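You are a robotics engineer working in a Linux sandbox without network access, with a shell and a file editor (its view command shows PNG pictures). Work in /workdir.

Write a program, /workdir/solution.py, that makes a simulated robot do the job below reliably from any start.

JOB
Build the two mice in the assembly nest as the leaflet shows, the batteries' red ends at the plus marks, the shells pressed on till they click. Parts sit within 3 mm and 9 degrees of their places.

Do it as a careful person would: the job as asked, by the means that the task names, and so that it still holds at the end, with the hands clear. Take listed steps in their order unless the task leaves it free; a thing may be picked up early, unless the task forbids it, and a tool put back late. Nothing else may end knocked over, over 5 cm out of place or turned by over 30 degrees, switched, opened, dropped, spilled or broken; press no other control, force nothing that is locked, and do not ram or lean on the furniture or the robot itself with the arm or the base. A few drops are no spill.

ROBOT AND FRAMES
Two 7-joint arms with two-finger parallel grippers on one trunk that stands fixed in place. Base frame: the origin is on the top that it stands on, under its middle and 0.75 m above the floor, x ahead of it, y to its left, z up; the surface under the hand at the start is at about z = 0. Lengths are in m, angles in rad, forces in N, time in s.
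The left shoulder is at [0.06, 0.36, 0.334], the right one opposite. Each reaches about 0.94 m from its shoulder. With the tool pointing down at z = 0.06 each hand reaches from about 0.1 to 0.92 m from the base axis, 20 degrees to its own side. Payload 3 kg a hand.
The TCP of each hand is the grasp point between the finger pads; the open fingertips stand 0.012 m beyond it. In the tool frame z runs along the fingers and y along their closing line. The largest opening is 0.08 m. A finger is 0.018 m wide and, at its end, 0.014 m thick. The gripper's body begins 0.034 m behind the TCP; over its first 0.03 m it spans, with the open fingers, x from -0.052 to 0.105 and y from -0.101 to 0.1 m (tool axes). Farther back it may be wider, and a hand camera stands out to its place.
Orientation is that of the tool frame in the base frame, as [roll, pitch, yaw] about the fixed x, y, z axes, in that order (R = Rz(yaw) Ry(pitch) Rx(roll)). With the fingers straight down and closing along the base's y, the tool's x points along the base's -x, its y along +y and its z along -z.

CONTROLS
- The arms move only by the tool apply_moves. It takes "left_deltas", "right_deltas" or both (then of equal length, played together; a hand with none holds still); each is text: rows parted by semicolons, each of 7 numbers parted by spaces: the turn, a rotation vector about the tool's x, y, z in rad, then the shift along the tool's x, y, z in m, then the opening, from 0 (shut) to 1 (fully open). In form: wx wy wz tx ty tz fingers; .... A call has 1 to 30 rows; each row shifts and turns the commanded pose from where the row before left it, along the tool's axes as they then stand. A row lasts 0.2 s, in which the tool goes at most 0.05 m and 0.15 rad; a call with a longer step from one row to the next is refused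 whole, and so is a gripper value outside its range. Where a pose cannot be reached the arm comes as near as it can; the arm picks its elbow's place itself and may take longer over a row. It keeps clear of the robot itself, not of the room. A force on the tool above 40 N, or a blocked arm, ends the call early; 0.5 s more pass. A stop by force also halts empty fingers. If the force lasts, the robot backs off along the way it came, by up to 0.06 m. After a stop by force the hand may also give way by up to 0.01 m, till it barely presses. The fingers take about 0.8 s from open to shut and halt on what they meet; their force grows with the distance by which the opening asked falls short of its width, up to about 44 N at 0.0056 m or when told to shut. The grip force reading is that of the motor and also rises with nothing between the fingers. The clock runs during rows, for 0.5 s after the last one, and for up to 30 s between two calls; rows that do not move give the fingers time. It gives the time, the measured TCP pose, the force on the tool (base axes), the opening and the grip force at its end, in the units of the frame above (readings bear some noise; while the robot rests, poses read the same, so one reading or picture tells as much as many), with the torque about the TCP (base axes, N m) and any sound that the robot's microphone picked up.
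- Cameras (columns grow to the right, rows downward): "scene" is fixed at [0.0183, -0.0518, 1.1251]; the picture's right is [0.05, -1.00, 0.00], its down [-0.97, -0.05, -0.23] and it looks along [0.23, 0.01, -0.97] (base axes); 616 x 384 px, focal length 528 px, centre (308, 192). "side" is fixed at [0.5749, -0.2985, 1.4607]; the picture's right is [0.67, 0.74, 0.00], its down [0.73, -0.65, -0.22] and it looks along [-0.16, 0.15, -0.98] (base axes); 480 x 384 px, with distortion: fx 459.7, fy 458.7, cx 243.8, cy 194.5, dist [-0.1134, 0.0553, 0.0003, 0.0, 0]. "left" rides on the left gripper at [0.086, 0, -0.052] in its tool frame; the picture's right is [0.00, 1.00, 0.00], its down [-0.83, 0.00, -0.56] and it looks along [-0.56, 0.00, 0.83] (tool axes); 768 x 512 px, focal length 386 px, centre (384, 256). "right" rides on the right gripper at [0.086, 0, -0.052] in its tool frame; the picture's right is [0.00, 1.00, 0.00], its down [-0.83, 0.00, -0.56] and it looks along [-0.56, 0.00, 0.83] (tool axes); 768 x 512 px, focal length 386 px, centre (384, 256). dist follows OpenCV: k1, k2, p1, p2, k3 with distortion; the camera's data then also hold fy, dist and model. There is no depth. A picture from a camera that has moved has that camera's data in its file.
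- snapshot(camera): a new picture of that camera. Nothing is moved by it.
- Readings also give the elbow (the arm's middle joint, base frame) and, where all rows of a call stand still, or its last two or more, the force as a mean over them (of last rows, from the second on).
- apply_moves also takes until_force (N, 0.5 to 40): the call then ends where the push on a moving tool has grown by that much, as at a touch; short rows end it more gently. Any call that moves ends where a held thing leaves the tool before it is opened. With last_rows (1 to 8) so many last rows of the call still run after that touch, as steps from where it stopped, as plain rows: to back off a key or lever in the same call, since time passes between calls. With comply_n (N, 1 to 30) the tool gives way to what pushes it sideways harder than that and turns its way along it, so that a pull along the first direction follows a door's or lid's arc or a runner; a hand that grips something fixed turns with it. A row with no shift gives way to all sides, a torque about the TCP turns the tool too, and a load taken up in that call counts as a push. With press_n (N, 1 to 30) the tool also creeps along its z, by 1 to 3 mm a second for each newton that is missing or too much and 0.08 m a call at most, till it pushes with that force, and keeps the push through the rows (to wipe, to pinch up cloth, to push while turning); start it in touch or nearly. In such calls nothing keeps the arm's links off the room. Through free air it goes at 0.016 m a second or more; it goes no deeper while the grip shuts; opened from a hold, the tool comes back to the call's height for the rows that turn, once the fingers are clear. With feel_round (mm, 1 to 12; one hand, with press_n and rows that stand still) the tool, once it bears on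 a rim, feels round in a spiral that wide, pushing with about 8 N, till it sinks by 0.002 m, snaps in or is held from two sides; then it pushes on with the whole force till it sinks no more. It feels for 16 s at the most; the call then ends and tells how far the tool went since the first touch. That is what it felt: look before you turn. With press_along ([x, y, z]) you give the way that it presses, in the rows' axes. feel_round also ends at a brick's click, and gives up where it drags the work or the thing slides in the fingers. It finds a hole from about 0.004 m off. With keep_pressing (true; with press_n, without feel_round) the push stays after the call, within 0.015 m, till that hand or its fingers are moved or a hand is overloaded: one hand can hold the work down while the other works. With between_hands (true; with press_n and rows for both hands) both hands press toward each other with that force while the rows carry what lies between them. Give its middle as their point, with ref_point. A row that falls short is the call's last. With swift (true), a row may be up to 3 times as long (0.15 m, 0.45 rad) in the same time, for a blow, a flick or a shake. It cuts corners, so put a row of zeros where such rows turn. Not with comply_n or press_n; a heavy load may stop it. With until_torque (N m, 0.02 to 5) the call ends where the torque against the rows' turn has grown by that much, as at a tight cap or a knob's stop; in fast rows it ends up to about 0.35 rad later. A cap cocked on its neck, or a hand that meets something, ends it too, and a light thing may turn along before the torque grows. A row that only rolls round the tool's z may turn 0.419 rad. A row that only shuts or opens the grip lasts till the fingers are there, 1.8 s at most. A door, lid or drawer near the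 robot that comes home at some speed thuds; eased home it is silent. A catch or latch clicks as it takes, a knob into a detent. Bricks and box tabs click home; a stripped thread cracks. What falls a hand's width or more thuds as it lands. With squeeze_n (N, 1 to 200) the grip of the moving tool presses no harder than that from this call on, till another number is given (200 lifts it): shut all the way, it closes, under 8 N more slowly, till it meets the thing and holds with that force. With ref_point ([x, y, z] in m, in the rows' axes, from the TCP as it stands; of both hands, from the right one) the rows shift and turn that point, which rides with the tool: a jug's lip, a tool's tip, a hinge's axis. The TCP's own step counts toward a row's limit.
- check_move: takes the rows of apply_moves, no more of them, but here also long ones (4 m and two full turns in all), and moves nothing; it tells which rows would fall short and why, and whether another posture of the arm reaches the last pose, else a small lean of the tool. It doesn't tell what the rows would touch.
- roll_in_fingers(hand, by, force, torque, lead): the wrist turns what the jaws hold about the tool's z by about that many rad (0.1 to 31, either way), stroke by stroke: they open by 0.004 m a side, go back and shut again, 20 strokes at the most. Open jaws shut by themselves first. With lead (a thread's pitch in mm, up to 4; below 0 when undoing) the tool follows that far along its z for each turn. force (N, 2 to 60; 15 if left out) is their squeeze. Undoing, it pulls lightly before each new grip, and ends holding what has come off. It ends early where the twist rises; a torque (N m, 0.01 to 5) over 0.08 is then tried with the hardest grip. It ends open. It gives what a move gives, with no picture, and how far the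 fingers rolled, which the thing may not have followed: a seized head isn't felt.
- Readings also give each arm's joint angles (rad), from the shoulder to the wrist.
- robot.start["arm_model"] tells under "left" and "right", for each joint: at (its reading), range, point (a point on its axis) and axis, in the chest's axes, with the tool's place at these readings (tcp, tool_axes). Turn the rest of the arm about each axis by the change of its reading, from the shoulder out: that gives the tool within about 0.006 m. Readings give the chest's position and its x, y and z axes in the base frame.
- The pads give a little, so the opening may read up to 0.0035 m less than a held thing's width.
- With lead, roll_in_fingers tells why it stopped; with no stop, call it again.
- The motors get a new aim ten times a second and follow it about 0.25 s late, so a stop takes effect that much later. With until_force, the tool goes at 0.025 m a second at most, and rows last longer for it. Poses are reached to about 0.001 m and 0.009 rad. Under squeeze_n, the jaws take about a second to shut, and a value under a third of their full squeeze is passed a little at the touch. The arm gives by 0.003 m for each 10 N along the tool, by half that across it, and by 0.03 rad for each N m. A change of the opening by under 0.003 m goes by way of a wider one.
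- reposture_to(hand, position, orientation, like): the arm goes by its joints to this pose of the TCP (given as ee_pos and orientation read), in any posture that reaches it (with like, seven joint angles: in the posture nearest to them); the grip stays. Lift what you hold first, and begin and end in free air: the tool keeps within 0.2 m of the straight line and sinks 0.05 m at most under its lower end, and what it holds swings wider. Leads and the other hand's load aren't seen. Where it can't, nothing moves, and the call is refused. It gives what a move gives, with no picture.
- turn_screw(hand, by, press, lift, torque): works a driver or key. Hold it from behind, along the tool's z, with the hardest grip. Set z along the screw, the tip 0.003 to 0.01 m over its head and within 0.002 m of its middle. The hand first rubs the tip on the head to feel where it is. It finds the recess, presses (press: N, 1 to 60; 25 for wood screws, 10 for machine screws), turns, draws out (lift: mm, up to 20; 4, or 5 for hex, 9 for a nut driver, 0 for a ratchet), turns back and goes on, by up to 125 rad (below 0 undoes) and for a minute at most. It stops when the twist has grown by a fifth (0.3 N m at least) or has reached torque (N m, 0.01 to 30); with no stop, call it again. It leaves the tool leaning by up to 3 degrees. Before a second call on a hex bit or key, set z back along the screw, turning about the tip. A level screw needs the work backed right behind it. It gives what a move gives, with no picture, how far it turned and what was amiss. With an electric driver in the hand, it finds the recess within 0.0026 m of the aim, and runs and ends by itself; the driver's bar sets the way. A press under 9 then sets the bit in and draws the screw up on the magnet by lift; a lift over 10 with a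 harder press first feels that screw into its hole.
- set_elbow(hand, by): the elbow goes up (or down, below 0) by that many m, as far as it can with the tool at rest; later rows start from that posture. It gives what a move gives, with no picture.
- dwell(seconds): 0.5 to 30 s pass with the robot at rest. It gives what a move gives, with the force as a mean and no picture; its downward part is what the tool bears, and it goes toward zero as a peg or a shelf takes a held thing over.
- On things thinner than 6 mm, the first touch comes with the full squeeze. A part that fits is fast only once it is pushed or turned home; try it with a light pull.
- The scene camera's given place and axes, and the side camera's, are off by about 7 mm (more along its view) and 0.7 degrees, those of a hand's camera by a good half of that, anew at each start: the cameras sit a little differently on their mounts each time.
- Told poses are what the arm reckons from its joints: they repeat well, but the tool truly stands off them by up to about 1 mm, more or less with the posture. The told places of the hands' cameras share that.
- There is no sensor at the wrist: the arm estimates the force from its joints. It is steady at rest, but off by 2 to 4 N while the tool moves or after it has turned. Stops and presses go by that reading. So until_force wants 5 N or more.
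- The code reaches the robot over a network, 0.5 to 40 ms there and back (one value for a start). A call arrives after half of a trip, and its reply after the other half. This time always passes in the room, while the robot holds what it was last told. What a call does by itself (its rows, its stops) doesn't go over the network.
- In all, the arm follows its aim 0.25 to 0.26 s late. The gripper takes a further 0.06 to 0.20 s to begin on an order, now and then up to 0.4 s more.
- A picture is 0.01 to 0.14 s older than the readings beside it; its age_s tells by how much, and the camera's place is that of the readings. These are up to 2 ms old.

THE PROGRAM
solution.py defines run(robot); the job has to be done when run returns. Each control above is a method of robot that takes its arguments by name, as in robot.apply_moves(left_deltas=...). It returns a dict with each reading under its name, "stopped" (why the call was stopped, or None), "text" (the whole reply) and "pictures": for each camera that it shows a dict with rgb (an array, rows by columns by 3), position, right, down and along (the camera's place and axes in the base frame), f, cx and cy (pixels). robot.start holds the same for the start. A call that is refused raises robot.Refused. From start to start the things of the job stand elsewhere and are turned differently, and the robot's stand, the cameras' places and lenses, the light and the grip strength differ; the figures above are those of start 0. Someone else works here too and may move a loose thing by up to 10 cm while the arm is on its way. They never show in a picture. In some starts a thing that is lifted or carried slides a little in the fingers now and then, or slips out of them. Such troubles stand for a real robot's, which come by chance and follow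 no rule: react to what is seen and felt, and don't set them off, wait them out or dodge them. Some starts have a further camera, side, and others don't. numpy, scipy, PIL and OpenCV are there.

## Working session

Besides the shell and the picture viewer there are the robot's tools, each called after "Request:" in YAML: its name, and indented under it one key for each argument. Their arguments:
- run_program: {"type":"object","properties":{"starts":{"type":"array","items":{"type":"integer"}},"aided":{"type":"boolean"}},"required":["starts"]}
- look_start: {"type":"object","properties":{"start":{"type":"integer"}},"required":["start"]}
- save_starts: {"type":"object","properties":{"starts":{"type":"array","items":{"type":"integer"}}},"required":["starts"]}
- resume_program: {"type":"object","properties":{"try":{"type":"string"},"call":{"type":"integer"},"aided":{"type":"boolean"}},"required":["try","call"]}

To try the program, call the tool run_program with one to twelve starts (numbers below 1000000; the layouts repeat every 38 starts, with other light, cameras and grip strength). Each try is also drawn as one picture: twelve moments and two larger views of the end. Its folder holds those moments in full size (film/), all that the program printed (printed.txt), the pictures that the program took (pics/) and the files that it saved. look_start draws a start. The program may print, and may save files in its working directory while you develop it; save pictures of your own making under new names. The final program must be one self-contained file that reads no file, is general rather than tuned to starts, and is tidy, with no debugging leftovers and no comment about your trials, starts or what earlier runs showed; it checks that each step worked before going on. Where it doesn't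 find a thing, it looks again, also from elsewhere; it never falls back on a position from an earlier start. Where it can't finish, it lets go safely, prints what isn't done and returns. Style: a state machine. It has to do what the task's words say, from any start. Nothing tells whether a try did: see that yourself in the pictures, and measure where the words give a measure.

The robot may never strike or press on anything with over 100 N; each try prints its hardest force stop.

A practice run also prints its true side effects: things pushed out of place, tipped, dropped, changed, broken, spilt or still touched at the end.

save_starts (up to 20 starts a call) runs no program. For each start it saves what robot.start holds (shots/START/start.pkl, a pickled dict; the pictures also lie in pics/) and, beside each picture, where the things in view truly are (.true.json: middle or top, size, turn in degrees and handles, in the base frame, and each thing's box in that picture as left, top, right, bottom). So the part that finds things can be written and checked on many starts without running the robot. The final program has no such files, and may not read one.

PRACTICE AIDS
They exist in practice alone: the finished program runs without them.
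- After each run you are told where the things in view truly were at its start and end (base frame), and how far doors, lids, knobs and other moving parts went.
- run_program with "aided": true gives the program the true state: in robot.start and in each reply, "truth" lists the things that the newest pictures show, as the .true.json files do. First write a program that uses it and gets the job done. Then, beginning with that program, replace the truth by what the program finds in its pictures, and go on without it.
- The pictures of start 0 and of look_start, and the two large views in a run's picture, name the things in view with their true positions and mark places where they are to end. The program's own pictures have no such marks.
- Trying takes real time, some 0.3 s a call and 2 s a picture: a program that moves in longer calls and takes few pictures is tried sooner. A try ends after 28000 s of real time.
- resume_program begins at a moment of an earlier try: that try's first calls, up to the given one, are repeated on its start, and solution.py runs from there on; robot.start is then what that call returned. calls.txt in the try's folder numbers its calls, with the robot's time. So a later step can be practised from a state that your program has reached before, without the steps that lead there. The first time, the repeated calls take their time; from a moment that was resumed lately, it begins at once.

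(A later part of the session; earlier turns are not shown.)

```bash
cd /workdir/dev; cat src/f_rig.py src/g_kinds.py
```

```text
# ---------------------------------------------------------------- the robot's controls

class Setback(Exception):
    """Something didn't go as planned."""


class Rig:
    """The robot, with its readings kept in the arms."""

    def __init__(self, robot):
        self.robot = robot
        start = robot.start
        chest = shift(*start["chest position"])
        chest[:3, :3] = np.transpose(start["chest axes"])
        self.arms = [Arm(name, start["arm_model"][name], chest) for name in ("left", "right")]
        self.space = Space(self.arms)
        self.sounds = []
        self.read(start)
        for arm in self.arms:
            arm.aim = arm.pose
            arm.mount = inverse(arm.pose) @ camera_pose(start["pictures"][arm.name])

    def read(self, reply):
        for arm in self.arms:
            arm.before, arm.pose = arm.pose, shift(*reply[arm.name + "_ee_pos"])
            arm.pose[:3, :3] = Rotation.from_euler("xyz", reply[arm.name + "_orientation"]).as_matrix()
            arm.joints = np.array(reply[arm.name + "_joint angles"])
            arm.width, arm.force = reply[arm.name + "_width"], np.array(reply[arm.name + "_force"])
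        self.stop = reply.get("stopped")
        self.sounds += [reply["heard"]] if reply.get("heard") else []
        return not self.stop

    def play(self, arm, way, **options):
        """Aim at these poses, one a row; true if nothing stopped the arm."""
        for first in range(0, len(way), 30):
            poses = [arm.aim] + way[first:first + 30]
            steps = [step_of(inverse(a) @ b) for a, b in zip(poses, poses[1:])]
            rows = [" ".join(f"{value:.7f}" for value in (*step[3:], *step[:3], arm.opening / OPEN)) for step in steps]
            if not self.read(self.robot.apply_moves(**{arm.name + "_deltas": "; ".join(rows)}, **options)):
                on_line = "on the row's line" in self.stop
                arm.aim = nearest_on(poses, arm.pose) if on_line else arm.pose
                return False
            arm.aim = arm.pose if "press_n" in options else poses[-1]
            distance, angle = gap(arm.aim, arm.pose)
            if distance > 0.015 or angle > 5 * DEG:
                self.stop, arm.aim = "it fell short", arm.pose
                return False
        return True

    def slide(self, arm, *poses, pace=0.02, rest=2, **options):
        """Go straight through these poses, at a pace in m a row."""
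        way = []
        for here, pose in zip((arm.aim, *poses), poses):
            whole = step_of(inverse(here) @ pose)
            count = int(max(np.linalg.norm(whole[:3]) / pace, np.linalg.norm(whole[3:]) / 0.12)) + 1
            way += [here @ pose_of(whole * (k + 1) / count) for k in range(count)]
        return self.play(arm, way + way[-1:] * rest, **options)

    def move(self, arm, pose, **options):
        """A straight move that nothing should stop."""
        if not self.slide(arm, pose, **options):
            raise Setback(f"the {arm.name} arm was stopped: {self.stop}")

    def jaws(self, arm, opening, squeeze=200):
        arm.opening = float(np.clip(opening, 0, OPEN))
        if abs(arm.width - arm.opening) > 0.001:
            self.play(arm, [arm.aim] * 3, squeeze_n=squeeze)

    def swing(self, arm, joints, pose=None):
        """Go by the joints to a posture, along a clear way and in hops too short to stray from it."""
        way = self.space.route(arm, joints, self.space.other(arm).joints)
        if way is None:
            raise Setback(f"the {arm.name} arm has no clear way")
        hops = []
        for here, corner in zip([arm.joints, *way], way):
            count = int(np.abs((corner - here) * JOINT_WEIGHTS).max() / 0.7) + 1
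            hops += list(np.linspace(here, corner, count + 1)[1:])
        for hop in hops:
            aim = pose if pose is not None and hop is hops[-1] else arm.tool(hop)
            angles = Rotation.from_matrix(aim[:3, :3]).as_euler("xyz")
            try:
                arrived = self.read(self.robot.reposture_to(hand=arm.name, position=aim[:3, 3].tolist(),
                                                            orientation=angles.tolist(), like=hop.tolist()))
                arm.aim = aim if arrived else arm.pose
            except self.robot.Refused:      # rows may go nearer to the other arm
                arrived = self.slide(arm, *arm.tool(np.linspace(arm.joints, hop, 8)[1:-1]), aim, pace=0.03)
            if not arrived:
                raise Setback(f"the {arm.name} arm was stopped: {self.stop}")
            if arm.load and arm.width < 0.002:
                raise Setback(f"the {arm.load.kind.name} has left the fingers")

    def ways_to(self, arm, poses, costs):
        """The cost, joint angles and pose of the free postures that reach any of the poses, best first."""
        joints, strain = arm.postures(np.array(poses))
        which, kind = np.nonzero(np.isfinite(strain))
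        joints = joints[which, kind]
        room = self.space.travel_room(arm, joints, self.space.other(arm).rest)
        cost = (strain + np.reshape(costs, (-1, 1)))[which, kind] + 40 * (MARGIN - room) + 0.15 * np.abs(joints - arm.joints) @ JOINT_WEIGHTS
        return [(cost[k], joints[k], poses[which[k]]) for k in np.argsort(cost) if room[k] > 0.003]

    def park(self, arm):
        if np.abs(arm.joints - arm.rest).max() > 0.2:
            self.swing(arm, arm.rest)

    def picture(self, arm):
        picture = self.robot.snapshot(camera=arm.name)["pictures"][arm.name]
        rgb = picture["rgb"].astype(np.float32)
        if arm.tint is None:
            arm.tint = unit(np.median(rgb[200:].reshape(-1, 3), axis=0)) * 3 ** 0.5
        rgb /= (arm.tint * np.median(rgb[200::4, ::4])).astype(np.float32)
        return rgb, (picture["f"], picture["cx"], picture["cy"])

    def look(self, arm):
        rgb, lens = self.picture(arm)
        if not arm.sighted:
            self.sight(arm, rgb, lens)
        return View(rgb, lens, arm.pose @ arm.mount, [(fingers_mesh(round(arm.width / MM, 1)), arm.pose)])

    @staticmethod
    def sight(arm, rgb, lens):
        """Correct the camera's place on the hand from where it sees the open fingers."""
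        views, mesh, slack = [View(rgb, lens, DOWN @ arm.mount, [])], fingers_mesh(round(arm.width / MM)), (4, 4, 4, 0.4, 0.4, 0.4)
        fits = []
        for offset in sorted(itertools.product((0, -0.006, 0.006), repeat=3), key=np.linalg.norm):
            seed = DOWN @ arm.mount @ shift(*offset) @ inverse(arm.mount)
            fits.append(fit(mesh, seed, views, [], slack, (24, 8, 3), home=DOWN))
            if sum(score > 0.5 for _, score in fits) == 2:
                break
        pose, score = fit(mesh, max(fits, key=lambda found: found[1])[0], views, [], slack, (3, 2, 2), home=DOWN)
        if score > 0.45:
            arm.mount, arm.sighted = inverse(pose) @ DOWN @ arm.mount, True


def camera_pose(picture):
    pose = shift(*picture["position"])
    pose[:3, :3] = Rotation.from_matrix(np.transpose([picture[key] for key in ("right", "down", "along")])).as_matrix()
    return pose


def nearest_on(way, pose):
    """The pose along a way that lies nearest to a given one."""
    along = [a @ pose_of(share * step_of(inverse(a) @ b)) for a, b in zip(way, way[1:]) for share in np.linspace(0, 1, 21)]
    return min(along, key=lambda other: np.linalg.norm(other[:3, 3] - pose[:3, 3]))
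# ---------------------------------------------------------------- kinds of things, their grips and their seats

SURE = 0.1      # grips that cost less are the ones to seat a part from, or to turn it upright


@dataclass(eq=False)
class Grip:
    tool: np.ndarray        # the tool's pose in the part's frame
    skew: np.ndarray        # the part of that by which the pads stand askew; the shutting fingers may turn it away
    width: float            # the part's width between the pads, square and askew
    span: float
    cost: float             # 0 for the surest grip

    @property
    def held(self):
        """The part's pose in the tool's frame, once it lies square between the pads."""
        return self.skew @ inverse(self.tool)


def both_ways(*angles):
    return (0, *(side * angle for angle in angles for side in (-1, 1)))


def pinch(x, tips, width, cost=0.0, y=0.0, yaw=0.0, length=17, bite=3, tilts=(0,), twists=(0,), rolls=(0,)):
    """Grips from above on a piece of this width and length at (x, y), with the fingers' lowest point at the height tips (mm).

    The hand stands either way round; it is tilted about its closing line, twisted about the vertical and rolled sideways.
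    The pads' lowest stretch, about as high as bite, is centred on the piece.
    """
    grips = []
    for way, tilt, twist, roll in itertools.product((0, 180), tilts, twists, rolls):
        square = turn("z", yaw) @ turn("y", tilt) @ turn("z", way) @ DOWN
        if square[2, 0] < -0.7:     # the camera would hang lower than the fingers
            continue
        edge = apply(square, np.c_[PAD_EDGE[:, 0], np.zeros(len(PAD_EDGE)), PAD_EDGE[:, 1]])
        spot = np.average(edge, axis=0, weights=np.exp(-edge[:, 2] / bite))
        lift = tips - edge[:, 2].min() + (width / 2 + 12) * np.sin(abs(roll) * DEG)
        square = shift(*np.array([x - spot[0], y - spot[1], lift]) * MM) @ square
        tool = about(np.array([x, y, tips + 3]) * MM, turn("z", yaw + twist) @ turn("x", roll) @ turn("z", -yaw)) @ square
        span = (width + length * np.sin(abs(twist) * DEG)) / np.cos(twist * DEG) + 6 * np.sin(abs(roll) * DEG)
        extra = 0.3 * bool(tilt) + abs(tilt) / 40 + bool(twist) + abs(twist) / 20 + abs(roll) / 8
        grips.append(Grip(tool, inverse(square) @ tool, width * MM, span * MM, cost + extra))
    return grips


def turned_grips(grips, motion, cost=0.0):
    return [replace(grip, tool=motion @ grip.tool, cost=grip.cost + cost) for grip in grips]


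def righting(grips):
    """These grips, marked as the ones to choose for a part that must be turned upright."""
    return [replace(grip, cost=SURE / 2) for grip in grips]


TILTS = both_ways(14, 24, 32, 42, 50)


def base_grips():
    grips = pinch(-5, 1.2, 57.4, tilts=TILTS) + pinch(8, 1.2, 57.1, 0.4) + pinch(-18, 1.2, 57.5, 0.6, tilts=TILTS)
    return grips + pinch(-35, 9.5, 18.4, 2, tilts=TILTS) + pinch(-35, 9.5, 10.9, 2, yaw=90, tilts=TILTS)


def board_grips():
    grips = pinch(7.95, 9.8, 14.6, length=10, tilts=both_ways(12, 25, 38), twists=both_ways(20))
    grips += pinch(7.95, 7.8, 14.6, rolls=(-13, 13), tilts=both_ways(20))
    grips += pinch(-12, 1.9, 9.9, 2.5, length=10.8, tilts=TILTS)
    for angle in (98, 106, 112, 118, 132, 148, 164, 180, 200):      # for one that lies upside down
        over = turned_grips(pinch(12.9, -1.5, 35.7), about(np.array([12.9, 0, 4]) * MM, turn("y", angle)), angle / 100)
        grips += righting(over) if angle < 120 else over
    return grips + pinch(7.95, 5.5, 10, 1, yaw=90) + pinch(7.95, 9.8, 10, 1.2, yaw=90, length=14.6, tilts=TILTS, twists=both_ways(20))


def wheel_grips():
    grips = pinch(0, 3.6, 6.8)
    for (tilt, tips), side in itertools.product(((15, 4.9), (30, 5.7), (45, 5.9)), (-1, 1)):
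        grips += turned_grips(pinch(0, tips, 6.8), turn("y", side * tilt), tilt / 40)
    for tilt in both_ways(35, 55, 70):
        grips += turned_grips(pinch(0, -3, 21.4, yaw=90), turn("x", tilt), 2)
    return grips


def battery_grips():
    grips = pinch(0, -2.2, 10, yaw=90) + pinch(0, -3.4, 10, 0.2, yaw=90, tilts=TILTS, twists=both_ways(20, 40))
    grips += pinch(0, -3.4, 43.7, 1.5, length=4, tilts=TILTS) + pinch(0, -0.8, 43.7, 1.8, length=4, tilts=TILTS)
    for side in (-1, 1):
        leaning = side * np.array([33, 51])
        grips += pinch(side * 6, -3.6, 43.7, 2.5, length=4, tilts=leaning, twists=both_ways(15))
        grips += pinch(0, -3.4, 10, 1.5, y=side * 12, yaw=90, tilts=TILTS, twists=both_ways(25, 40))
        grips += pinch(0, -3.6, 10, 2, y=side * 17, yaw=90, tilts=leaning, twists=both_ways(10, 20))
        grips += pinch(0, -3.6, 10, 2.5, y=side * 20, yaw=90, tilts=leaning)
    return grips


def receiver_grips():
    grips = pinch(0, 9.5, 15.6, tilts=TILTS) + pinch(0, 9.5, 7.5, 0.8, yaw=90, bite=8, tilts=TILTS)
    grips += pinch(0, 6, 15.6, length=7.5, bite=30, tilts=TILTS, twists=(-20, -10, 10, 20))
    grips += pinch(0, 5, 7.5, 0.8, yaw=90, length=15.6, bite=30, tilts=TILTS, twists=(-25, -12, 12, 25))
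    over = about(14.8 * MM * UP, turn("y", 180))
    for width, yaw in ((15.6, 0), (7.5, 90)):
        grips += turned_grips(pinch(0, 12.4, width, yaw=yaw, tilts=both_ways(20)), over, 1)
    grips += righting(turned_grips(pinch(0, 12.4, 15.6, tilts=(-40, -30, 30, 40)), over))
    for side, (axis, width, yaw) in itertools.product((-90, 90), (("y", 15.6, 0), ("x", 7.5, 90))):
        lying = about(14.8 * MM * UP, turn(axis, side))
        grips += turned_grips(pinch(0, 12, width, yaw=yaw, tilts=both_ways(25)), lying, 1)
        raising = turned_grips(pinch(0, 12, width, yaw=yaw, tilts=(-50, -46, 46, 50)), shift(z=3.5 * MM) @ lying)
        grips += righting(grip for grip in raising if lean(grip.tool) > 90 * DEG)
    return grips


def shell_grips(end, near):
    grips = pinch(end * near, 1.5, 57.3, tilts=TILTS, rolls=both_ways(7)) + pinch(end * 19, 1.5, 56.6, 1, tilts=TILTS)
    grips += pinch(end * near, 9.2, 57.3, 1.2, tilts=TILTS) + pinch(end * 13, 1.5, 57.3, 1, tilts=TILTS, twists=(-15, 15), length=8)
    over = about(np.array([end * 8.5, 0, 3.5]) * MM, turn("y", -end * 164))
    grips += turned_grips(pinch(end * 8.5, -2, 57.3, tilts=both_ways(20, 36)), over, 1)
    raising = turned_grips(pinch(end * 8.5, -2, 57.3, tilts=(-43, -41, 41, 43)), over)
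    return grips + righting(grip for grip in raising if (turn("y", end * 54) @ grip.tool)[2, 0] > 0.8 and lean(grip.tool) < 90 * DEG)


@functools.cache
def fingertip_poses():
    """The tool in all its slants, with its shut fingertips just above the origin."""
    slants = np.array([grip.tool for grip in pinch(0, 2, 0, tilts=both_ways(12, 20, 25, 29, 33, 42, 50), rolls=both_ways(8, 16, 24))])
    slants = slants[clearance(apply(slants, HAND_BALLS[:, :3]), HAND_BALLS[:, 3], [TABLE]) > 3 * MM]
    return np.concatenate([turn("z", yaw) @ slants for yaw in range(0, 180, 10)])


FLAT = ("y", 0)
TOPPLES = tuple(((axis, side * angle), FLAT) for axis, angle in (("x", 12), ("y", 25), ("y", 54)) for side in (-1, 1))
EITHER_WAY = (shift(), turn("z", 180))


@dataclass(eq=False)
class Kind:
    name: str
    mesh: Mesh
    count: int = 1
    yaws: range = range(0, 360, 15)         # the headings to try when looking for it
    seeds: int = 4                          # how many likely places to try
    least: float = 0.6                      # the least score at which it is worth a closer look
    plain: float = 1.0                      # the score that it should reach from close by
    rests: tuple = (FLAT,)                  # the turns that give its ways of lying
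    falls: tuple = ()                       # further ways of lying after a fall
    topples: tuple = TOPPLES                # slants at which it may be let go, each with the way that it then lies
    perches: bool = False                   # it may well lie aslant on other things
    round: bool = False                     # a turn about its y makes no difference
    grips: tuple = ()
    seat: np.ndarray = None                 # its place in the mouse (a base's: in its half of the nest)
    twins: tuple = (shift(),)               # turns that make no difference there
    hover: float = 0.015                    # how far above its seat it is lined up
    drop: float = 0.0                       # how far above its seat the fingers must stop
    squeeze: float = 200
    clicks: bool = False
    wary: float = 0.25                      # how much better it must fit after a slide in the fingers for that to be believed

    def rest_at(self, pose):
        """The way of lying that is nearest to a pose."""
        return max(self.rests + self.falls, key=lambda rest: max(turn(*rest)[2, :3] @ (pose @ twin)[2, :3] for twin in self.twins))


NEST = Kind("nest", nest_mesh(), yaws=range(-20, 21, 5), seeds=2)
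LEAFLET = Kind("leaflet", leaflet_mesh())
HOLDER = Kind("holder", holder_mesh(), 2, range(-90, 90, 8))
CRADLE = shift(z=0.0258)    # a wheel's place in a holder

BOARD = Kind("circuit board", board_mesh(), 2, plain=0.9, falls=(("y", -148), ("y", 180)), perches=True, grips=board_grips(),
             seat=shift(0.0192, 0, 0.0105), squeeze=25)
WHEEL = Kind("wheel", wheel_mesh(), 2, seeds=10, least=0.68, plain=0.8, falls=(("x", 55),), round=True, grips=wheel_grips(),
             seat=shift(0.02715, 0, 0.0251), twins=EITHER_WAY, squeeze=25, wary=4)
BATTERY = Kind("battery", battery_mesh(), 2, plain=1.15, perches=True, round=True, grips=battery_grips(),
               seat=shift(-0.016, 0, 0.0132), hover=0.02, drop=0.0053, squeeze=25, wary=1)
RECEIVER = Kind("receiver", receiver_mesh(), 2, range(0, 360, 20), 7, 0.9, 1.1, (FLAT, ("y", 90)), (("x", 90), ("y", 180)),
                ((("x", 12), FLAT), (("y", 120), ("y", 90)), (("x", 115), ("x", 90))),
                grips=receiver_grips(), seat=shift(-0.035, 0, 0.008), twins=EITHER_WAY, hover=0.013, wary=4)

COLOURS = {"white": 0.055, "blue": -0.055}      # each mouse's half of the nest
BASES = {colour: Kind(f"{colour} base", base_mesh(colour), grips=base_grips(), seat=shift(y=y, z=0.0198), hover=0.022)
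         for colour, y in COLOURS.items()}
SHELLS, COVERS = ({colour: Kind(f"{colour} {name}", shell_mesh(colour, end), plain=1.05, falls=(("y", end * 164),),
                                grips=shell_grips(end, near), seat=shift(z=0.0068), hover=0.035, clicks=True) for colour in COLOURS}
                  for name, end, near in (("button shell", 1, 11.5), ("battery cover", -1, 9.5)))

# The leaflet's steps, each with the kind of part for either mouse.
STEPS = [BASES, *(dict.fromkeys(COLOURS, kind) for kind in (BOARD, WHEEL, BATTERY, RECEIVER)), SHELLS, COVERS]

# Things are looked for in this order, so that the plainer ones are blanked out for the rest.
SEARCH_ORDER = [[NEST], [LEAFLET], [HOLDER], [BOARD], [*BASES.values(), *SHELLS.values(), *COVERS.values()],
                [WHEEL], [BATTERY], [RECEIVER]]


def upright(kind, pose, up):
    """A pose with a round part turned about its axle so that its z points as far up as it can."""
    return pose @ turn("y", np.arctan2(pose[:3, 0] @ up, pose[:3, 2] @ up) / DEG) if kind.round else pose
```

```bash
cd /workdir/dev; cat src/i_plan.py
```

```text
# ---------------------------------------------------------------- choosing arms, grips and places

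CARRY = HEADROOM + 0.012    # the height at which a load's lowest point travels
DETOUR = 6                  # the cost of setting a part down and gripping it anew
FUSSY = 8                   # how much more a grip's cost counts when the part is to be seated from it
LEVEL = 100 * DEG           # the fingers always point further down than this
WRITHING = np.array([0.1, 0.1, 0.5, 0.1, 1, 0.3, 0.05])     # the cost of turning each joint by 1 rad with a load
SHOVE = 0.065               # how far a part is pushed out of a tight place


@dataclass(eq=False)
class Reach:
    """How an arm brings its tool down to a pose, to pick a part up, put it down, press it or push it."""
    arm: Arm
    pose: np.ndarray
    rise: float                 # how far above the pose the arm arrives and leaves
    cost: float
    gap: float                  # how much wider than what they hold the fingers open
    joints: np.ndarray = None   # the posture up there
    grip: Grip = None
    host: Thing = None          # what the part is put on, if not on the bench
    place: np.ndarray = None    # the part's pose on the host, or on the bench
    colour: str = None          # the mouse that it is seated in
    drop: float = 0.0           # how far above that place the fingers must let go
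    push: np.ndarray = None     # the motion that follows, if the part is pushed
    later: float = 0.0          # the cost of the further detours that the part will need from that place

    @property
    def raised(self):
        return shift(z=self.rise) @ self.pose

    @property
    def stations(self):
        return [self.raised, self.pose] + ([] if self.push is None else [self.push @ self.pose])

    @property
    def target(self):
        return self.host.pose @ self.place if self.host else self.place


@functools.cache
def finger_points(opening):
    mesh = fingers_mesh(opening)
    points = np.vstack([np.linspace(a, b, int(np.linalg.norm(b - a) / 0.003) + 2) for a, b in mesh.points[mesh.edges]])
    return np.unique(points[points[:, 2] > -0.036].round(4), axis=0)


def fingers_at(pose, opening):
    return apply(pose, finger_points(round(opening / MM)))


def gripping(part, grip):
    """The tool's pose for a grip on a part, raised a little if the fingertips would touch the bench."""
    pose = part.pose @ grip.tool
    return shift(z=np.clip(0.8 * MM - fingers_at(pose, grip.span)[:, 2].min(), 0, 2 * MM)) @ pose


def finger_cost(pose, width, gap, things):
    """How tight it is for the fingers at a pose, shut on a part and opened by a gap; infinite if they touch something."""
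    points = np.vstack([fingers_at(pose, width), fingers_at(pose, width + gap)])
    room, side_room = clearance(np.stack([points, points + 3 * MM * UP]), 0, things + [TABLE], 4 * MM)
    return 2 - side_room / (2 * MM) if room > 0.3 * MM else np.inf


def rise_for(tool, part):
    return max(CARRY - min(part.points[:, 2].min(), tool[2, 3] - TIP), 0.035)


class Planner:
    def __init__(self, space, bench):
        self.space, self.bench = space, bench
        self.spoilt = Counter()     # what has gone wrong with this step so far, as extra cost
        self.missed = []            # the reaches of this step that an arm didn't get to

    def _posed(self, reaches, things, start=None):
        """Those reaches that an arm can make, each with its best posture, cheapest first; a load is brought from the posture start."""
        found = []
        for arm in self.space.arms:
            own = [reach for reach in reaches if reach.arm is arm]
            if not own:
                continue
            joints, strain = arm.postures(np.array([reach.stations for reach in own]))
            smooth = np.abs(np.diff(joints, axis=1)).max((1, 3)) < 0.6
            writhing = 0 if start is None else np.abs(joints[:, 0] - start) @ WRITHING
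            missed = sum(np.abs(joints[:, 0] - reach.joints).max(-1) < 0.4 for reach in self.missed if reach.arm is arm)
            cost = np.where(smooth, strain.max(1) + writhing + 2 * missed, np.inf)
            which, kind = np.nonzero(np.isfinite(cost))
            room = self.space.body_room(arm, joints[which, :, kind], things + [TABLE], self.space.other(arm).rest).min(-1)
            cost[which, kind] += np.where(room > 0.003, 40 * (MARGIN - room) + 500 * np.maximum(0.0055 - room, 0), np.inf)
            found += [replace(reach, joints=joints[k, 0, cost[k].argmin()], cost=reach.cost + cost[k].min())
                      for k, reach in enumerate(own) if np.isfinite(cost[k].min())]
        return sorted(found, key=lambda reach: reach.cost)

    def _in_the_way(self, things, point):
        return nearby(things + self.space.stands + self.space.berths + self.space.tall, point, 0.06)

    # ------------------------------------------------------------ picking up

    def picks(self, part, others, costs):
        """Ways to pick a part up, by its grips with a cost between two bounds."""
        reaches, close = [], self._in_the_way(others, part.centre)
        for grip in part.kind.grips:
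            if costs[0] <= grip.cost < costs[1] and lean(part.pose @ grip.tool) > LEVEL:
                pose = gripping(part, grip)
                cost, gap = min((finger_cost(pose, grip.span, gap, close) + extra, gap) for gap, extra in ((0.012, 0), (0.006, 0.6)))
                reaches += [Reach(arm, pose, rise_for(pose, part), cost + grip.cost + self.spoilt[arm, grip], gap, grip=grip)
                            for arm in self.space.arms if np.isfinite(cost)]
        return self._posed(reaches, others + [part])

    def fetch(self, part, colours, without=None):
        """The best way to pick a part up for seating in one of these mice, or for setting it aside; or None."""
        others = [thing for thing in self.bench.around(part.centre, 0.3, part) if thing is not without]
        options = []
        for costs in itertools.pairwise((0, 0.5, 1.5, 2.5, np.inf)):
            for pick in self.picks(part, others, costs)[:12]:
                if not options or pick.cost + FUSSY * pick.grip.cost < min(total for total, _, _ in options):
                    seating = self.seating(pick, part, pick.grip.held, colours)
                    options += [(pick.cost + seating.cost + FUSSY * pick.grip.cost, pick, seating)] if seating else []
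                options.append((pick.cost + self.detour(part), pick, None))
            options.sort(key=lambda option: option[0])
            while options and options[0][0] < costs[1] + self.detour(part) + 1:
                total, pick, put = options.pop(0)
                put = put or self.standing(pick, part, pick.grip.held)
                if put and put.later:
                    bisect.insort(options, (total + put.later, pick, replace(put, later=0)), key=lambda option: option[0])
                elif put and self._passable(pick, part, put):
                    return replace(pick, cost=total)
        return None

    def _passable(self, pick, part, put):
        """Whether there are ways for the arm to get to a part and to carry it on."""
        arm, beside = copy.copy(pick.arm), self.space.other(pick.arm).rest
        arm.joints, arm.load, arm.grip, arm.width = pick.joints, part, pick.grip.held, pick.grip.width
        if self.space.route(arm, put.joints, beside) is None:
            return False
        arm.load = None
        return self.space.route(arm, arm.rest, beside) is not None

    def detour(self, part):
        return DETOUR * (3 if part.kind is WHEEL else 1) + self.spoilt[part.kind]

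    # ------------------------------------------------------------ putting down

    def _placings(self, pick, part, held, goals):
        """Ways to put down a part that is held at this pose in the fingers; each goal is a host, a pose on it and a mouse's colour."""
        arm, width, kind, reaches = pick.arm, pick.grip.width, part.kind, []
        held = upright(kind, held, -UP)
        for host, place, colour in goals:
            goal = replace(part, pose=place if host is None else host.pose @ place)
            pose = goal.pose @ inverse(held)
            if lean(pose) < LEVEL:
                continue
            fall = 0 if host else max(MM - fingers_at(pose, width)[:, 2].min(), 0)
            drop, gap = (kind.drop, 0.004) if colour and kind.drop else (fall, 0.008)
            pose = shift(z=drop) @ pose
            cost = finger_cost(pose, width, gap, self.bench.around(goal.centre, 0.06, part))
            if np.isfinite(cost) and fall < 0.008:
                reaches.append(Reach(arm, pose, rise_for(pose, goal), cost, gap, host=host, place=place, colour=colour, drop=drop))
        return self._posed(reaches, self.bench.around(self.bench.nest.centre, 1, part), pick.joints)

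    def seating(self, pick, part, held, colours):
        """The best way to seat a held part in one of these mice, or None."""
        goals = [(self.bench.mice.get(colour, self.bench.nest), part.kind.seat @ twin, colour)
                 for colour in colours for twin in part.kind.twins]
        return next(iter(self._placings(pick, part, held, goals)), None)

    def _free_spots(self, arm, part):
        """Spots on the bench with room for a part, within easy reach of this arm and of one that reaches the nest."""
        nest = self.bench.nest.centre
        spots = np.array([(x, nest[1] + y, 0.004) for x in np.arange(0.14, 0.6, 0.02) for y in np.arange(-0.48, 0.49, 0.02)])
        things = self.bench.around(nest, 1, part) + self.space.stands + self.space.berths + self.space.tall
        room = clearance(spots[:, None], part.mesh.radius, things, 0.05)

        def stretch(arm, points):
            return np.maximum(np.abs(np.linalg.norm((points - arm.shoulder)[..., :2], axis=-1) - 0.51) - 0.17, 0)

        cost = 60 * (0.05 - room) + np.linalg.norm(spots - nest, axis=1) + 20 * stretch(arm, spots)
        cost += 20 * np.min([stretch(other, spots) + stretch(other, nest) for other in self.space.arms], axis=0)
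        cost[room < 0.005] = np.inf
        for _ in range(6):
            best = spots[cost.argmin()]
            if np.isfinite(cost.min()):
                yield best[:2]
            cost[np.linalg.norm(spots - best, axis=1) < 0.07] = np.inf

    def standing(self, pick, part, held):
        """The best way to set a held part down where it can be picked up well, or None."""
        kind, fallback = part.kind, None
        if kind is WHEEL:
            wheels = [wheel for wheel in self.bench.of(WHEEL) if wheel is not part]
            goals = [(holder, CRADLE @ twin, None) for holder in self.bench.of(HOLDER) for twin in EITHER_WAY
                     if not any(overlap(holder, wheel) for wheel in wheels)]
            for reach in self._placings(pick, part, held, goals):
                return reach
        spots = list(self._free_spots(pick.arm, part))
        for slant, rest in (*zip(kind.rests, kind.rests), *kind.topples, *zip(kind.falls, kind.falls)):
            lying, later = resting(part.mesh, slant), DETOUR * (2 + kind.falls.index(rest) if rest in kind.falls else 0)
            for spot in spots:
                goals = [(None, shift(*spot) @ turn("z", yaw) @ lying @ twin, None)
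                         for yaw in range(0, 360, 45) for twin in kind.twins[:1 if slant is FLAT else 2]]
                for reach in self._placings(pick, part, held, goals)[:3]:
                    after = replace(part, pose=reach.place @ inverse(lying) @ resting(part.mesh, rest))
                    anew = self.picks(after, self.bench.around(after.centre, 0.2, part), (0, SURE))
                    if any(self._serves_nest(other.arm) for other in anew):
                        return replace(reach, later=later)
                    fallback = fallback or replace(reach, later=later + DETOUR)
            if fallback:
                return fallback
        return None

    def _serves_nest(self, arm):
        poses = [self.bench.nest.pose @ shift(x, y, 0.04) @ DOWN for x in (-0.035, 0.027) for y in COLOURS.values()]
        return np.isfinite(arm.postures(np.array(poses))[1].min(1)).all()

    def destination(self, pick, colours):
        """Where the part goes next that was picked up in this way."""
        part, held = pick.arm.load, pick.arm.grip
        seating = self.seating(pick, part, held, colours)
        if seating and seating.cost + FUSSY * pick.grip.cost < self.detour(part):
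            return seating
        return self.standing(pick, part, held) or seating

    def pressing(self, shell, colour):
        """The best way to set two fingertips on the dome of a shell that lies on its seat, or None."""
        mouse, x = self.bench.mice[colour], 0.022 * np.sign(shell.mesh.centre[0])
        poses = [mouse.pose @ shell.kind.seat @ shift(x, 0, shell.mesh.high[2] + TIP) @ twin @ DOWN for twin in EITHER_WAY]
        reaches = [Reach(arm, pose, rise_for(pose, shell), 0, 0.012, host=mouse, place=shell.kind.seat, colour=colour)
                   for arm in self.space.arms for pose in poses]
        return next(iter(self._posed(reaches, self.bench.around(shell.centre, 1))), None)

    # ------------------------------------------------------------ parts that can't be gripped as they lie

    def burden(self, part):
        """A part that lies on this one, or None."""
        return next((other for other in self.bench.parts if other.kind is not WHEEL and other.centre[2] > part.centre[2] + MM
                     and other.mesh.radius < part.mesh.radius and lies_over(other, part)), None)

    def neighbours(self, part):
        """The parts round this one that could be moved away, nearest first."""
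        others = [other for other in nearby(self.bench.parts, part.centre, 0.1) if other is not part and other.kind is not WHEEL]
        return [other for other in sorted(others, key=lambda other: np.linalg.norm(other.centre - part.centre)) if self.fetch(other, ())]

    def _pushes(self, part, others, angle):
        """Ways to push a part toward a heading with the sides of the fingertips, best of all spread apart behind its middle."""
        frame = shift(*part.centre[:2], max(part.points[:, 2].min(), 0)) @ turn("z", angle)
        outline, way = apply(inverse(frame), part.points), frame[:3, 0]
        close, breadth, push = self._in_the_way(others, part.centre), np.ptp(outline[:, 1]), shift(*way * SHOVE)
        poses = np.concatenate([shift(outline[:, 0].min() - 0.012, side * breadth) @ fingertip_poses() for side in both_ways(0.2, 0.36)])
        spread = (np.abs(poses[:, 1, 1]) > 0.9) & (np.abs(poses[:, 2, 1]) < 0.1) & (np.abs(poses[:, 1, 3]) < 0.1 * breadth)
        costs = 1 - spread + 4 * np.abs(poses[:, 1, 3]) / breadth + (1 + poses[:, 2, 2])
        poses = frame @ poses
        balls, room = apply(poses, HAND_BALLS[:, :3]), np.full(len(poses), 0.01)
        for share, thing in itertools.product((0, 1, 0.5), close + self.space.fixed):
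            free = room > 0
            room[free] = np.minimum(room[free], clearance(balls[free] + share * push[:3, 3], HAND_BALLS[:, 3], [thing], 0.01))
        steps, reaches = np.arange(0.03, -0.04, -0.002)[:, None, None] * way, []
        for k in sorted(np.flatnonzero(room > 0), key=lambda k: costs[k] - 400 * room[k])[:60]:
            gap = 0.45 * breadth * spread[k]
            points = fingers_at(poses[k], gap)[::3]
            touching = clearance(np.vstack([points, points + 0.006 * UP]) + steps, 0, [part], 0.004) < 0.002
            pose = shift(*steps[min(np.flatnonzero(touching).max(initial=0) + 1, len(steps) - 1), 0]) @ poses[k]
            cost = max(finger_cost(shift(*way * SHOVE * share) @ pose, gap, 0, close) for share in (0, 0.33, 0.67, 1))
            if np.isfinite(cost) and clearance(apply(pose, HAND_BALLS[:, :3]), HAND_BALLS[:, 3], [part]) > 0.008:
                reaches += [Reach(arm, pose, rise_for(pose, part), cost + costs[k] + self.spoilt[arm, angle], gap, push=push)
                            for arm in self.space.arms]
        return self._posed(reaches, others)

    def shove(self, part, colours):
        """The best way to push a part out of a tight place, and whether it should then be fit to grip."""
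        others = self.bench.around(part.centre, 0.3, part)
        walls, points = self.space.fixed + self.space.tall, part.points + 2 * MM * UP
        start = clearance(points, 0, others + walls, 0.003)
        headings = []
        for angle in range(0, 360, 20):
            way = turn("z", angle)[:3, 0] * SHOVE
            if clearance(points + np.array([0.33, 0.67, 1.2])[:, None, None] * way, 0, others + walls).min() >= start:
                headings.append((clearance((part.centre + way)[None], 0, walls + self.space.berths, 0.2)
                                 + clearance((part.centre + way)[None], 0, others, 0.06), angle))
        fallback = None
        for _, angle in sorted(headings, reverse=True):
            for reach in self._pushes(part, others, angle)[:1]:
                if self.fetch(replace(part, pose=reach.push @ part.pose), colours, part):
                    return reach, True
                fallback = fallback or reach
        return fallback, False

    def remedy(self, part, colours):
        """For a part that can't be gripped: a neighbour to set aside, a way to push it, or None."""
        others = self.neighbours(part)
        for other in others:
            if self.fetch(part, colours, other):
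                return other
        shove, promising = self.shove(part, colours)
        return shove if promising or not others else others[0]
```

```bash
cd /workdir/dev; sed -n 1,260p src/j_job.py
```

```text
# ---------------------------------------------------------------- the job

SURVEY_VIEWS = {"left": ((0.36, 0.55, 0), (0.38, 0.3, 0), (0.33, 0.08, 0)),     # the camera's x, y and sideways tilt
                "right": ((0.33, -0.13, 0), (0.38, -0.34, 0), (0.38, -0.39, -28))}
NUDGES = np.array([(0, 0, 0), (0, 0, 0), (1.2, 0, 0), (-1.2, 0, 0)]) * MM     # where to aim, try by try, along the tool's axes
SWEEPS = ((0.32, (0.18, 0.47), 4), (0.22, (0.12, 0.3, 0.5), 6))     # searches of the bench: distance, x of the rows, columns
SLIPS = [shift(x * MM, 0, z * MM) @ about(0.6 * TIP * UP, turn("y", swing))     # how a part may have slid between the pads
         for xs, zs, swings in (((0, -5, 5), (0, 5, 9), (0,)), ((0, -5, 5), (5,), (-12, 12)), ((0,), (7,), (-24, 24)))
         for x, z, swing in itertools.product(xs, zs, swings)]
PATIENCE = 16       # setbacks in a row before giving up


class State(Enum):
    SURVEY = auto()     # find the nest, the leaflet and the parts from high up
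    CHOOSE = auto()     # decide which part comes next
    SEARCH = auto()     # look elsewhere for a part that is missing
    EXAMINE = auto()    # look closely at the part and its neighbours
    PLAN = auto()       # choose arm and grip, or something to move out of the way first
    SHOVE = auto()      # push a part out of a tight place
    GRASP = auto()
    INSPECT = auto()    # measure how the part lies in the fingers, and decide where it goes
    ALIGN = auto()      # carry it there and line it up
    LOWER = auto()      # lower it by feel, and press a shell till it clicks
    RELEASE = auto()
    PRESS = auto()      # press on a shell that hasn't clicked yet
    CHECK = auto()      # see that it sits in its place
    RECOVER = auto()    # get clear after a setback
    FINISH = auto()
    DONE = auto()


class Job:
    def __init__(self, robot):
        self.rig = Rig(robot)
        self.space = self.rig.space
        self.bench = Bench(self.space)
        self.planner = Planner(self.space, self.bench)
        self.steps = [dict(step) for step in STEPS]     # what is still to be built
        self.arm = self.rig.arms[0]                     # the arm at work
        self.part, self.colours = None, []              # the part in hand, and the mice that may take it (none: set it aside)
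        self.pick = self.put = None
        self.search_views, self.given_up = [], set()    # where to look for what is missing, and kinds that weren't found
        self.second_views = []                          # a view from the side that didn't agree with the one from above
        self.surveys = self.sweeps = self.setbacks = self.tries = self.presses = 0

    def run(self):
        state = State.SURVEY
        while state is not State.DONE:
            try:
                state = getattr(self, state.name.lower())()
            except (Setback, self.rig.robot.Refused) as trouble:
                print(f"Setback in {state.name}: {trouble}")
                self.setbacks += 1
                state = State.RECOVER if self.setbacks < PATIENCE else State.FINISH

    # ------------------------------------------------------------ looking round

    def survey(self):
        if self.surveys == 4:
            return State.FINISH
        aside = np.array([(0, 0), (-0.05, 0.06), (0.02, 0.11), (-0.03, 0.03)][self.surveys])
        self.surveys += 1
        for arm in self.rig.arms:
            self.rig.move(arm, shift(z=max(0.38 - arm.pose[2, 3], 0)) @ arm.aim, pace=0.04, rest=0)
            self.rig.jaws(arm, OPEN)
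        views = []
        for arm in self.rig.arms:
            for *spot, tilt in SURVEY_VIEWS[arm.name]:
                cameras = [shift(*spot + aside, 0.43) @ turn("x", tilt) @ turn("z", yaw) @ turn("x", 180) for yaw in (0, 180)]
                views.append(self.view_from([arm], cameras, 0, park=bool(views)))
        self.bench.scan(views, list(self.bench.things))
        if not (self.bench.of(NEST) and self.bench.of(LEAFLET)):
            print("The nest or the leaflet isn't found; looking again.")
            return State.SURVEY
        self.space.lay_out(self.bench.nest, *self.bench.of(LEAFLET))
        view = self.look_at(self.bench.nest.centre, 0.24)
        self.refit(self.bench.nest, view, (4, 4, 0.7, 0.2, 0.2, 0.5), (12, 4, 2))
        self.refresh(view, self.bench.nest.centre, 0.15)
        return State.CHOOSE

    def view_from(self, arms, cameras, costs, park=True):
        """A view from the handiest of these camera poses."""
        ways = [(cost + 0.3 * (arm is not self.arm), joints, pose, arm) for arm in arms
                for cost, joints, pose in self.rig.ways_to(arm, np.array(cameras) @ inverse(arm.mount), costs)[:1]]
        if not ways:
            raise Setback("no arm can look there")
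        _, joints, pose, arm = min(ways, key=lambda way: way[0] + self.planner.spoilt[way[3]])
        self.use(arm, park)
        self.planner.spoilt[arm] += 1
        self.rig.swing(arm, joints, pose)
        self.planner.spoilt[arm] -= 1
        return self.rig.look(arm)

    def look_at(self, point, distance):
        options = list(itertools.product((1, 1.25, 1.6), range(0, 360, 30), (0, -17, -34, -46, 17)))
        cameras = [shift(*point[:2]) @ turn("z", yaw) @ turn("x", tilt) @ shift(z=distance * further) @ turn("x", 180)
                   for further, yaw, tilt in options]
        return self.view_from(self.rig.arms, cameras, [4 * (further - 1) + abs(tilt) / 40 for further, _, tilt in options])

    def use(self, arm, park=True):
        if park:
            self.rig.park(self.space.other(arm))
        self.arm = arm

    def refit(self, thing, view, slack, reaches, also=()):
        others = scene_of(self.bench.around(thing.centre, thing.mesh.radius, thing) + list(also))
        thing.pose, thing.score = fit(thing.mesh, thing.pose, [view], others, slack, reaches)

    def refresh(self, view, point, reach, stale=()):
        """Find afresh the loose things that a view shows round a point, and any that are missing."""
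        hidden = view.covered(view.fingers)
        stale = list(stale)
        for thing in self.bench.parts + self.bench.of(HOLDER):
            column, row = np.clip(view.project(thing.points), 0, np.array(hidden.shape[::-1]) - 1).astype(int).T
            if hidden[row, column].mean() < 0.1 and np.linalg.norm(thing.centre - point) < reach:
                stale.append(thing)
        found = self.bench.scan([view] + self.second_views, set(stale), (point[:2] - reach, point[:2] + reach))
        for thing in set(stale):
            if self.bench.missing()[thing.kind] and not any(coincides(thing, [other]) for other in found if other.kind is thing.kind):
                self.miss(thing.kind, thing.centre)
        return found

    def miss(self, kind, point):
        """Note that a part is gone from where it was, so that the search begins there."""
        self.bench.upset.add(kind)
        self.search_views[:0] = [(point * (1, 1, 0), distance) for distance in (0.2, 0.3)]

    def dismiss(self, part):
        """Forget a part that seems to have been something else."""
        self.bench.things.remove(part)
        self.bench.ghosts.append(part)
        self.miss(part.kind, part.centre)
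        self.setbacks -= 0.6

    def search(self):
        if not self.search_views:
            if self.sweeps == len(SWEEPS):
                self.given_up.update(self.bench.missing())
                return State.CHOOSE
            distance, rows, columns = SWEEPS[self.sweeps]
            points = [np.array([x, self.bench.nest.centre[1] + y, 0]) for x in rows for y in np.linspace(-0.42, 0.42, columns)]
            points.sort(key=lambda point: np.linalg.norm(point - self.arm.pose[:3, 3]))
            self.search_views = [(point, distance) for point in points]
            self.sweeps += 1
            self.bench.upset.update(self.bench.missing())
            self.bench.ghosts.clear()
        point, distance = self.search_views.pop(0)
        self.refresh(self.look_at(point, distance), point, 0.85 * distance)
        return State.CHOOSE

    # ------------------------------------------------------------ deciding

    def choose(self):
        if not self.steps:
            return State.FINISH
        self.rig.jaws(self.arm, OPEN)
        if set(self.bench.missing()) - self.given_up:
            return State.SEARCH
        step = self.steps[0]
        in_nest = [part for part in self.bench.parts if part.kind not in step.values() and lies_over(part, self.bench.nest)
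                   and (part.kind is not WHEEL or WHEEL in self.bench.upset)]
        choices = [(part, []) for part in in_nest] or [(part, [colour for colour in step if step[colour] is part.kind])
                                                       for part in self.bench.of(*step.values())]
        if not choices:
            return State.FINISH
        picks = [self.planner.fetch(*choice) for choice in choices]
        costs = [(pick.cost + 0.5 * (pick.arm is not self.arm) if pick else 100) - 200 * lies_over(part, self.bench.nest)
                 for pick, (part, _) in zip(picks, choices)]
        best = int(np.argmin(costs))
        self.part, self.colours = choices[best]
        self.arm = picks[best].arm if picks[best] else self.arm
        return State.EXAMINE

    def examine(self):
        expected, kind, point = self.part, self.part.kind, self.part.centre
        view = self.look_at(point, 0.19)
        for mouse in nearby(self.bench.mice.values(), point, 0):
            self.refit(mouse, view, (2, 2, 0.7, 0.3, 0.3, 1.5), (8, 4, 2))
        found = [thing for thing in self.refresh(view, point, 0.14, [expected]) if thing.kind is kind]
        self.part = min(found, key=lambda thing: np.linalg.norm(thing.centre - point), default=None)
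        if not self.part:
            self.bench.ghosts.append(expected)
            raise Setback(f"the {kind.name} isn't where it was")
        if np.linalg.norm(self.part.centre - point) > 0.04:
            raise Setback(f"the {kind.name} seems to lie elsewhere")
        if self.part.score < kind.plain - 0.1 * self.sweeps:
            self.dismiss(self.part)
            raise Setback(f"what seemed to be a {kind.name} doesn't look like one from close by")
        return self.judge(self.colours) or State.PLAN

    def plan(self):
        obstacle = self.planner.burden(self.part)
        self.pick = None if obstacle else self.planner.fetch(self.part, self.colours)
        if self.pick:
            return State.GRASP
        remedy = obstacle or self.planner.remedy(self.part, self.colours)
        if not remedy:
            raise Setback(f"there is no way to grip the {self.part.kind.name}")
        self.setbacks += 0.5
        if isinstance(remedy, Reach):
            self.pick = remedy
            return State.SHOVE
        self.part, self.colours = remedy, []
        return State.EXAMINE

    def shove(self):
        reach, arm, rig = self.pick, self.pick.arm, self.rig
        self.planner.spoilt[arm, round(np.arctan2(*reach.push[1::-1, 3]) / DEG) % 360] += 2
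        self.touch_down(reach, 0)
        if arm.pose[2, 3] > reach.pose[2, 3] + 0.002:
            raise Setback(f"the fingers met something beside the {self.part.kind.name}")
        start = arm.aim
        rig.slide(arm, reach.push @ start, pace=0.004, until_force=10)
        way = (arm.pose - start)[:3, 3] * (1, 1, 0)
        self.part.pose = shift(*0.8 * way) @ self.part.pose
        self.bench.upset.add(self.part.kind)
        rig.slide(arm, shift(*-0.004 * unit(way)) @ arm.aim, pace=0.002, rest=0, until_force=8)
        self.lift()
        rig.jaws(arm, OPEN)
        return State.EXAMINE

    def travel(self, reach):
        self.planner.missed.append(reach)
        self.rig.swing(reach.arm, reach.joints, reach.raised)
        self.planner.missed.pop()

    def touch_down(self, reach, beyond):
        """Bring the empty fingers down by feel to a pose, or so far beyond it."""
        arm, rig = reach.arm, self.rig
        self.second_views = []
        self.lift()
        self.use(arm)
        rig.jaws(arm, reach.gap)
        self.travel(reach)
        rig.move(arm, shift(z=0.012 if beyond else 0.03) @ reach.pose, until_force=10)
        rig.slide(arm, shift(z=-beyond) @ reach.pose, pace=0.001 if beyond else 0.004, until_force=7)

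    # ------------------------------------------------------------ picking up

    def grasp(self):
        part, pick, arm, rig = self.part, self.pick, self.pick.arm, self.rig
        self.use(arm)
        self.planner.spoilt[arm, pick.grip] += 2
        self.planner.spoilt[arm] += 0.5
        hover, opening = shift(z=min(0.045, pick.rise)) @ pick.pose, min(pick.grip.span + pick.gap, OPEN)
        cramped = clearance(fingers_at(hover, OPEN), 0, self.space.fixed + self.space.tall + self.space.berths) < 0.012
        rig.jaws(arm, opening if cramped else OPEN)
        self.travel(pick)
        rig.move(arm, hover, until_force=10)
        before, aslant = part.pose, lean(part.pose) > 3 * DEG
        view = rig.look(arm)
        self.refit(part, view, (2, 2, 1.5, 3, 3, 3) if aslant else (2, 2, 0.35, 0.4, 0.4, 3), (12, 4, 2))
        part.pose = upright(part.kind, part.pose, UP)
        if part.score < (0.3 if part.kind.clicks else 0.42 if self.second_views else 0.5) or gap(before, part.pose)[0] > 0.006:
            if self.second_views and part.kind in self.bench.upset:
                self.dismiss(part)
            part.pose, self.second_views = before, [view]
            self.planner.spoilt[arm, pick.grip] -= 1.5
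            raise Setback(f"the {part.kind.name} doesn't show where it lay")
        self.second_views = []
```

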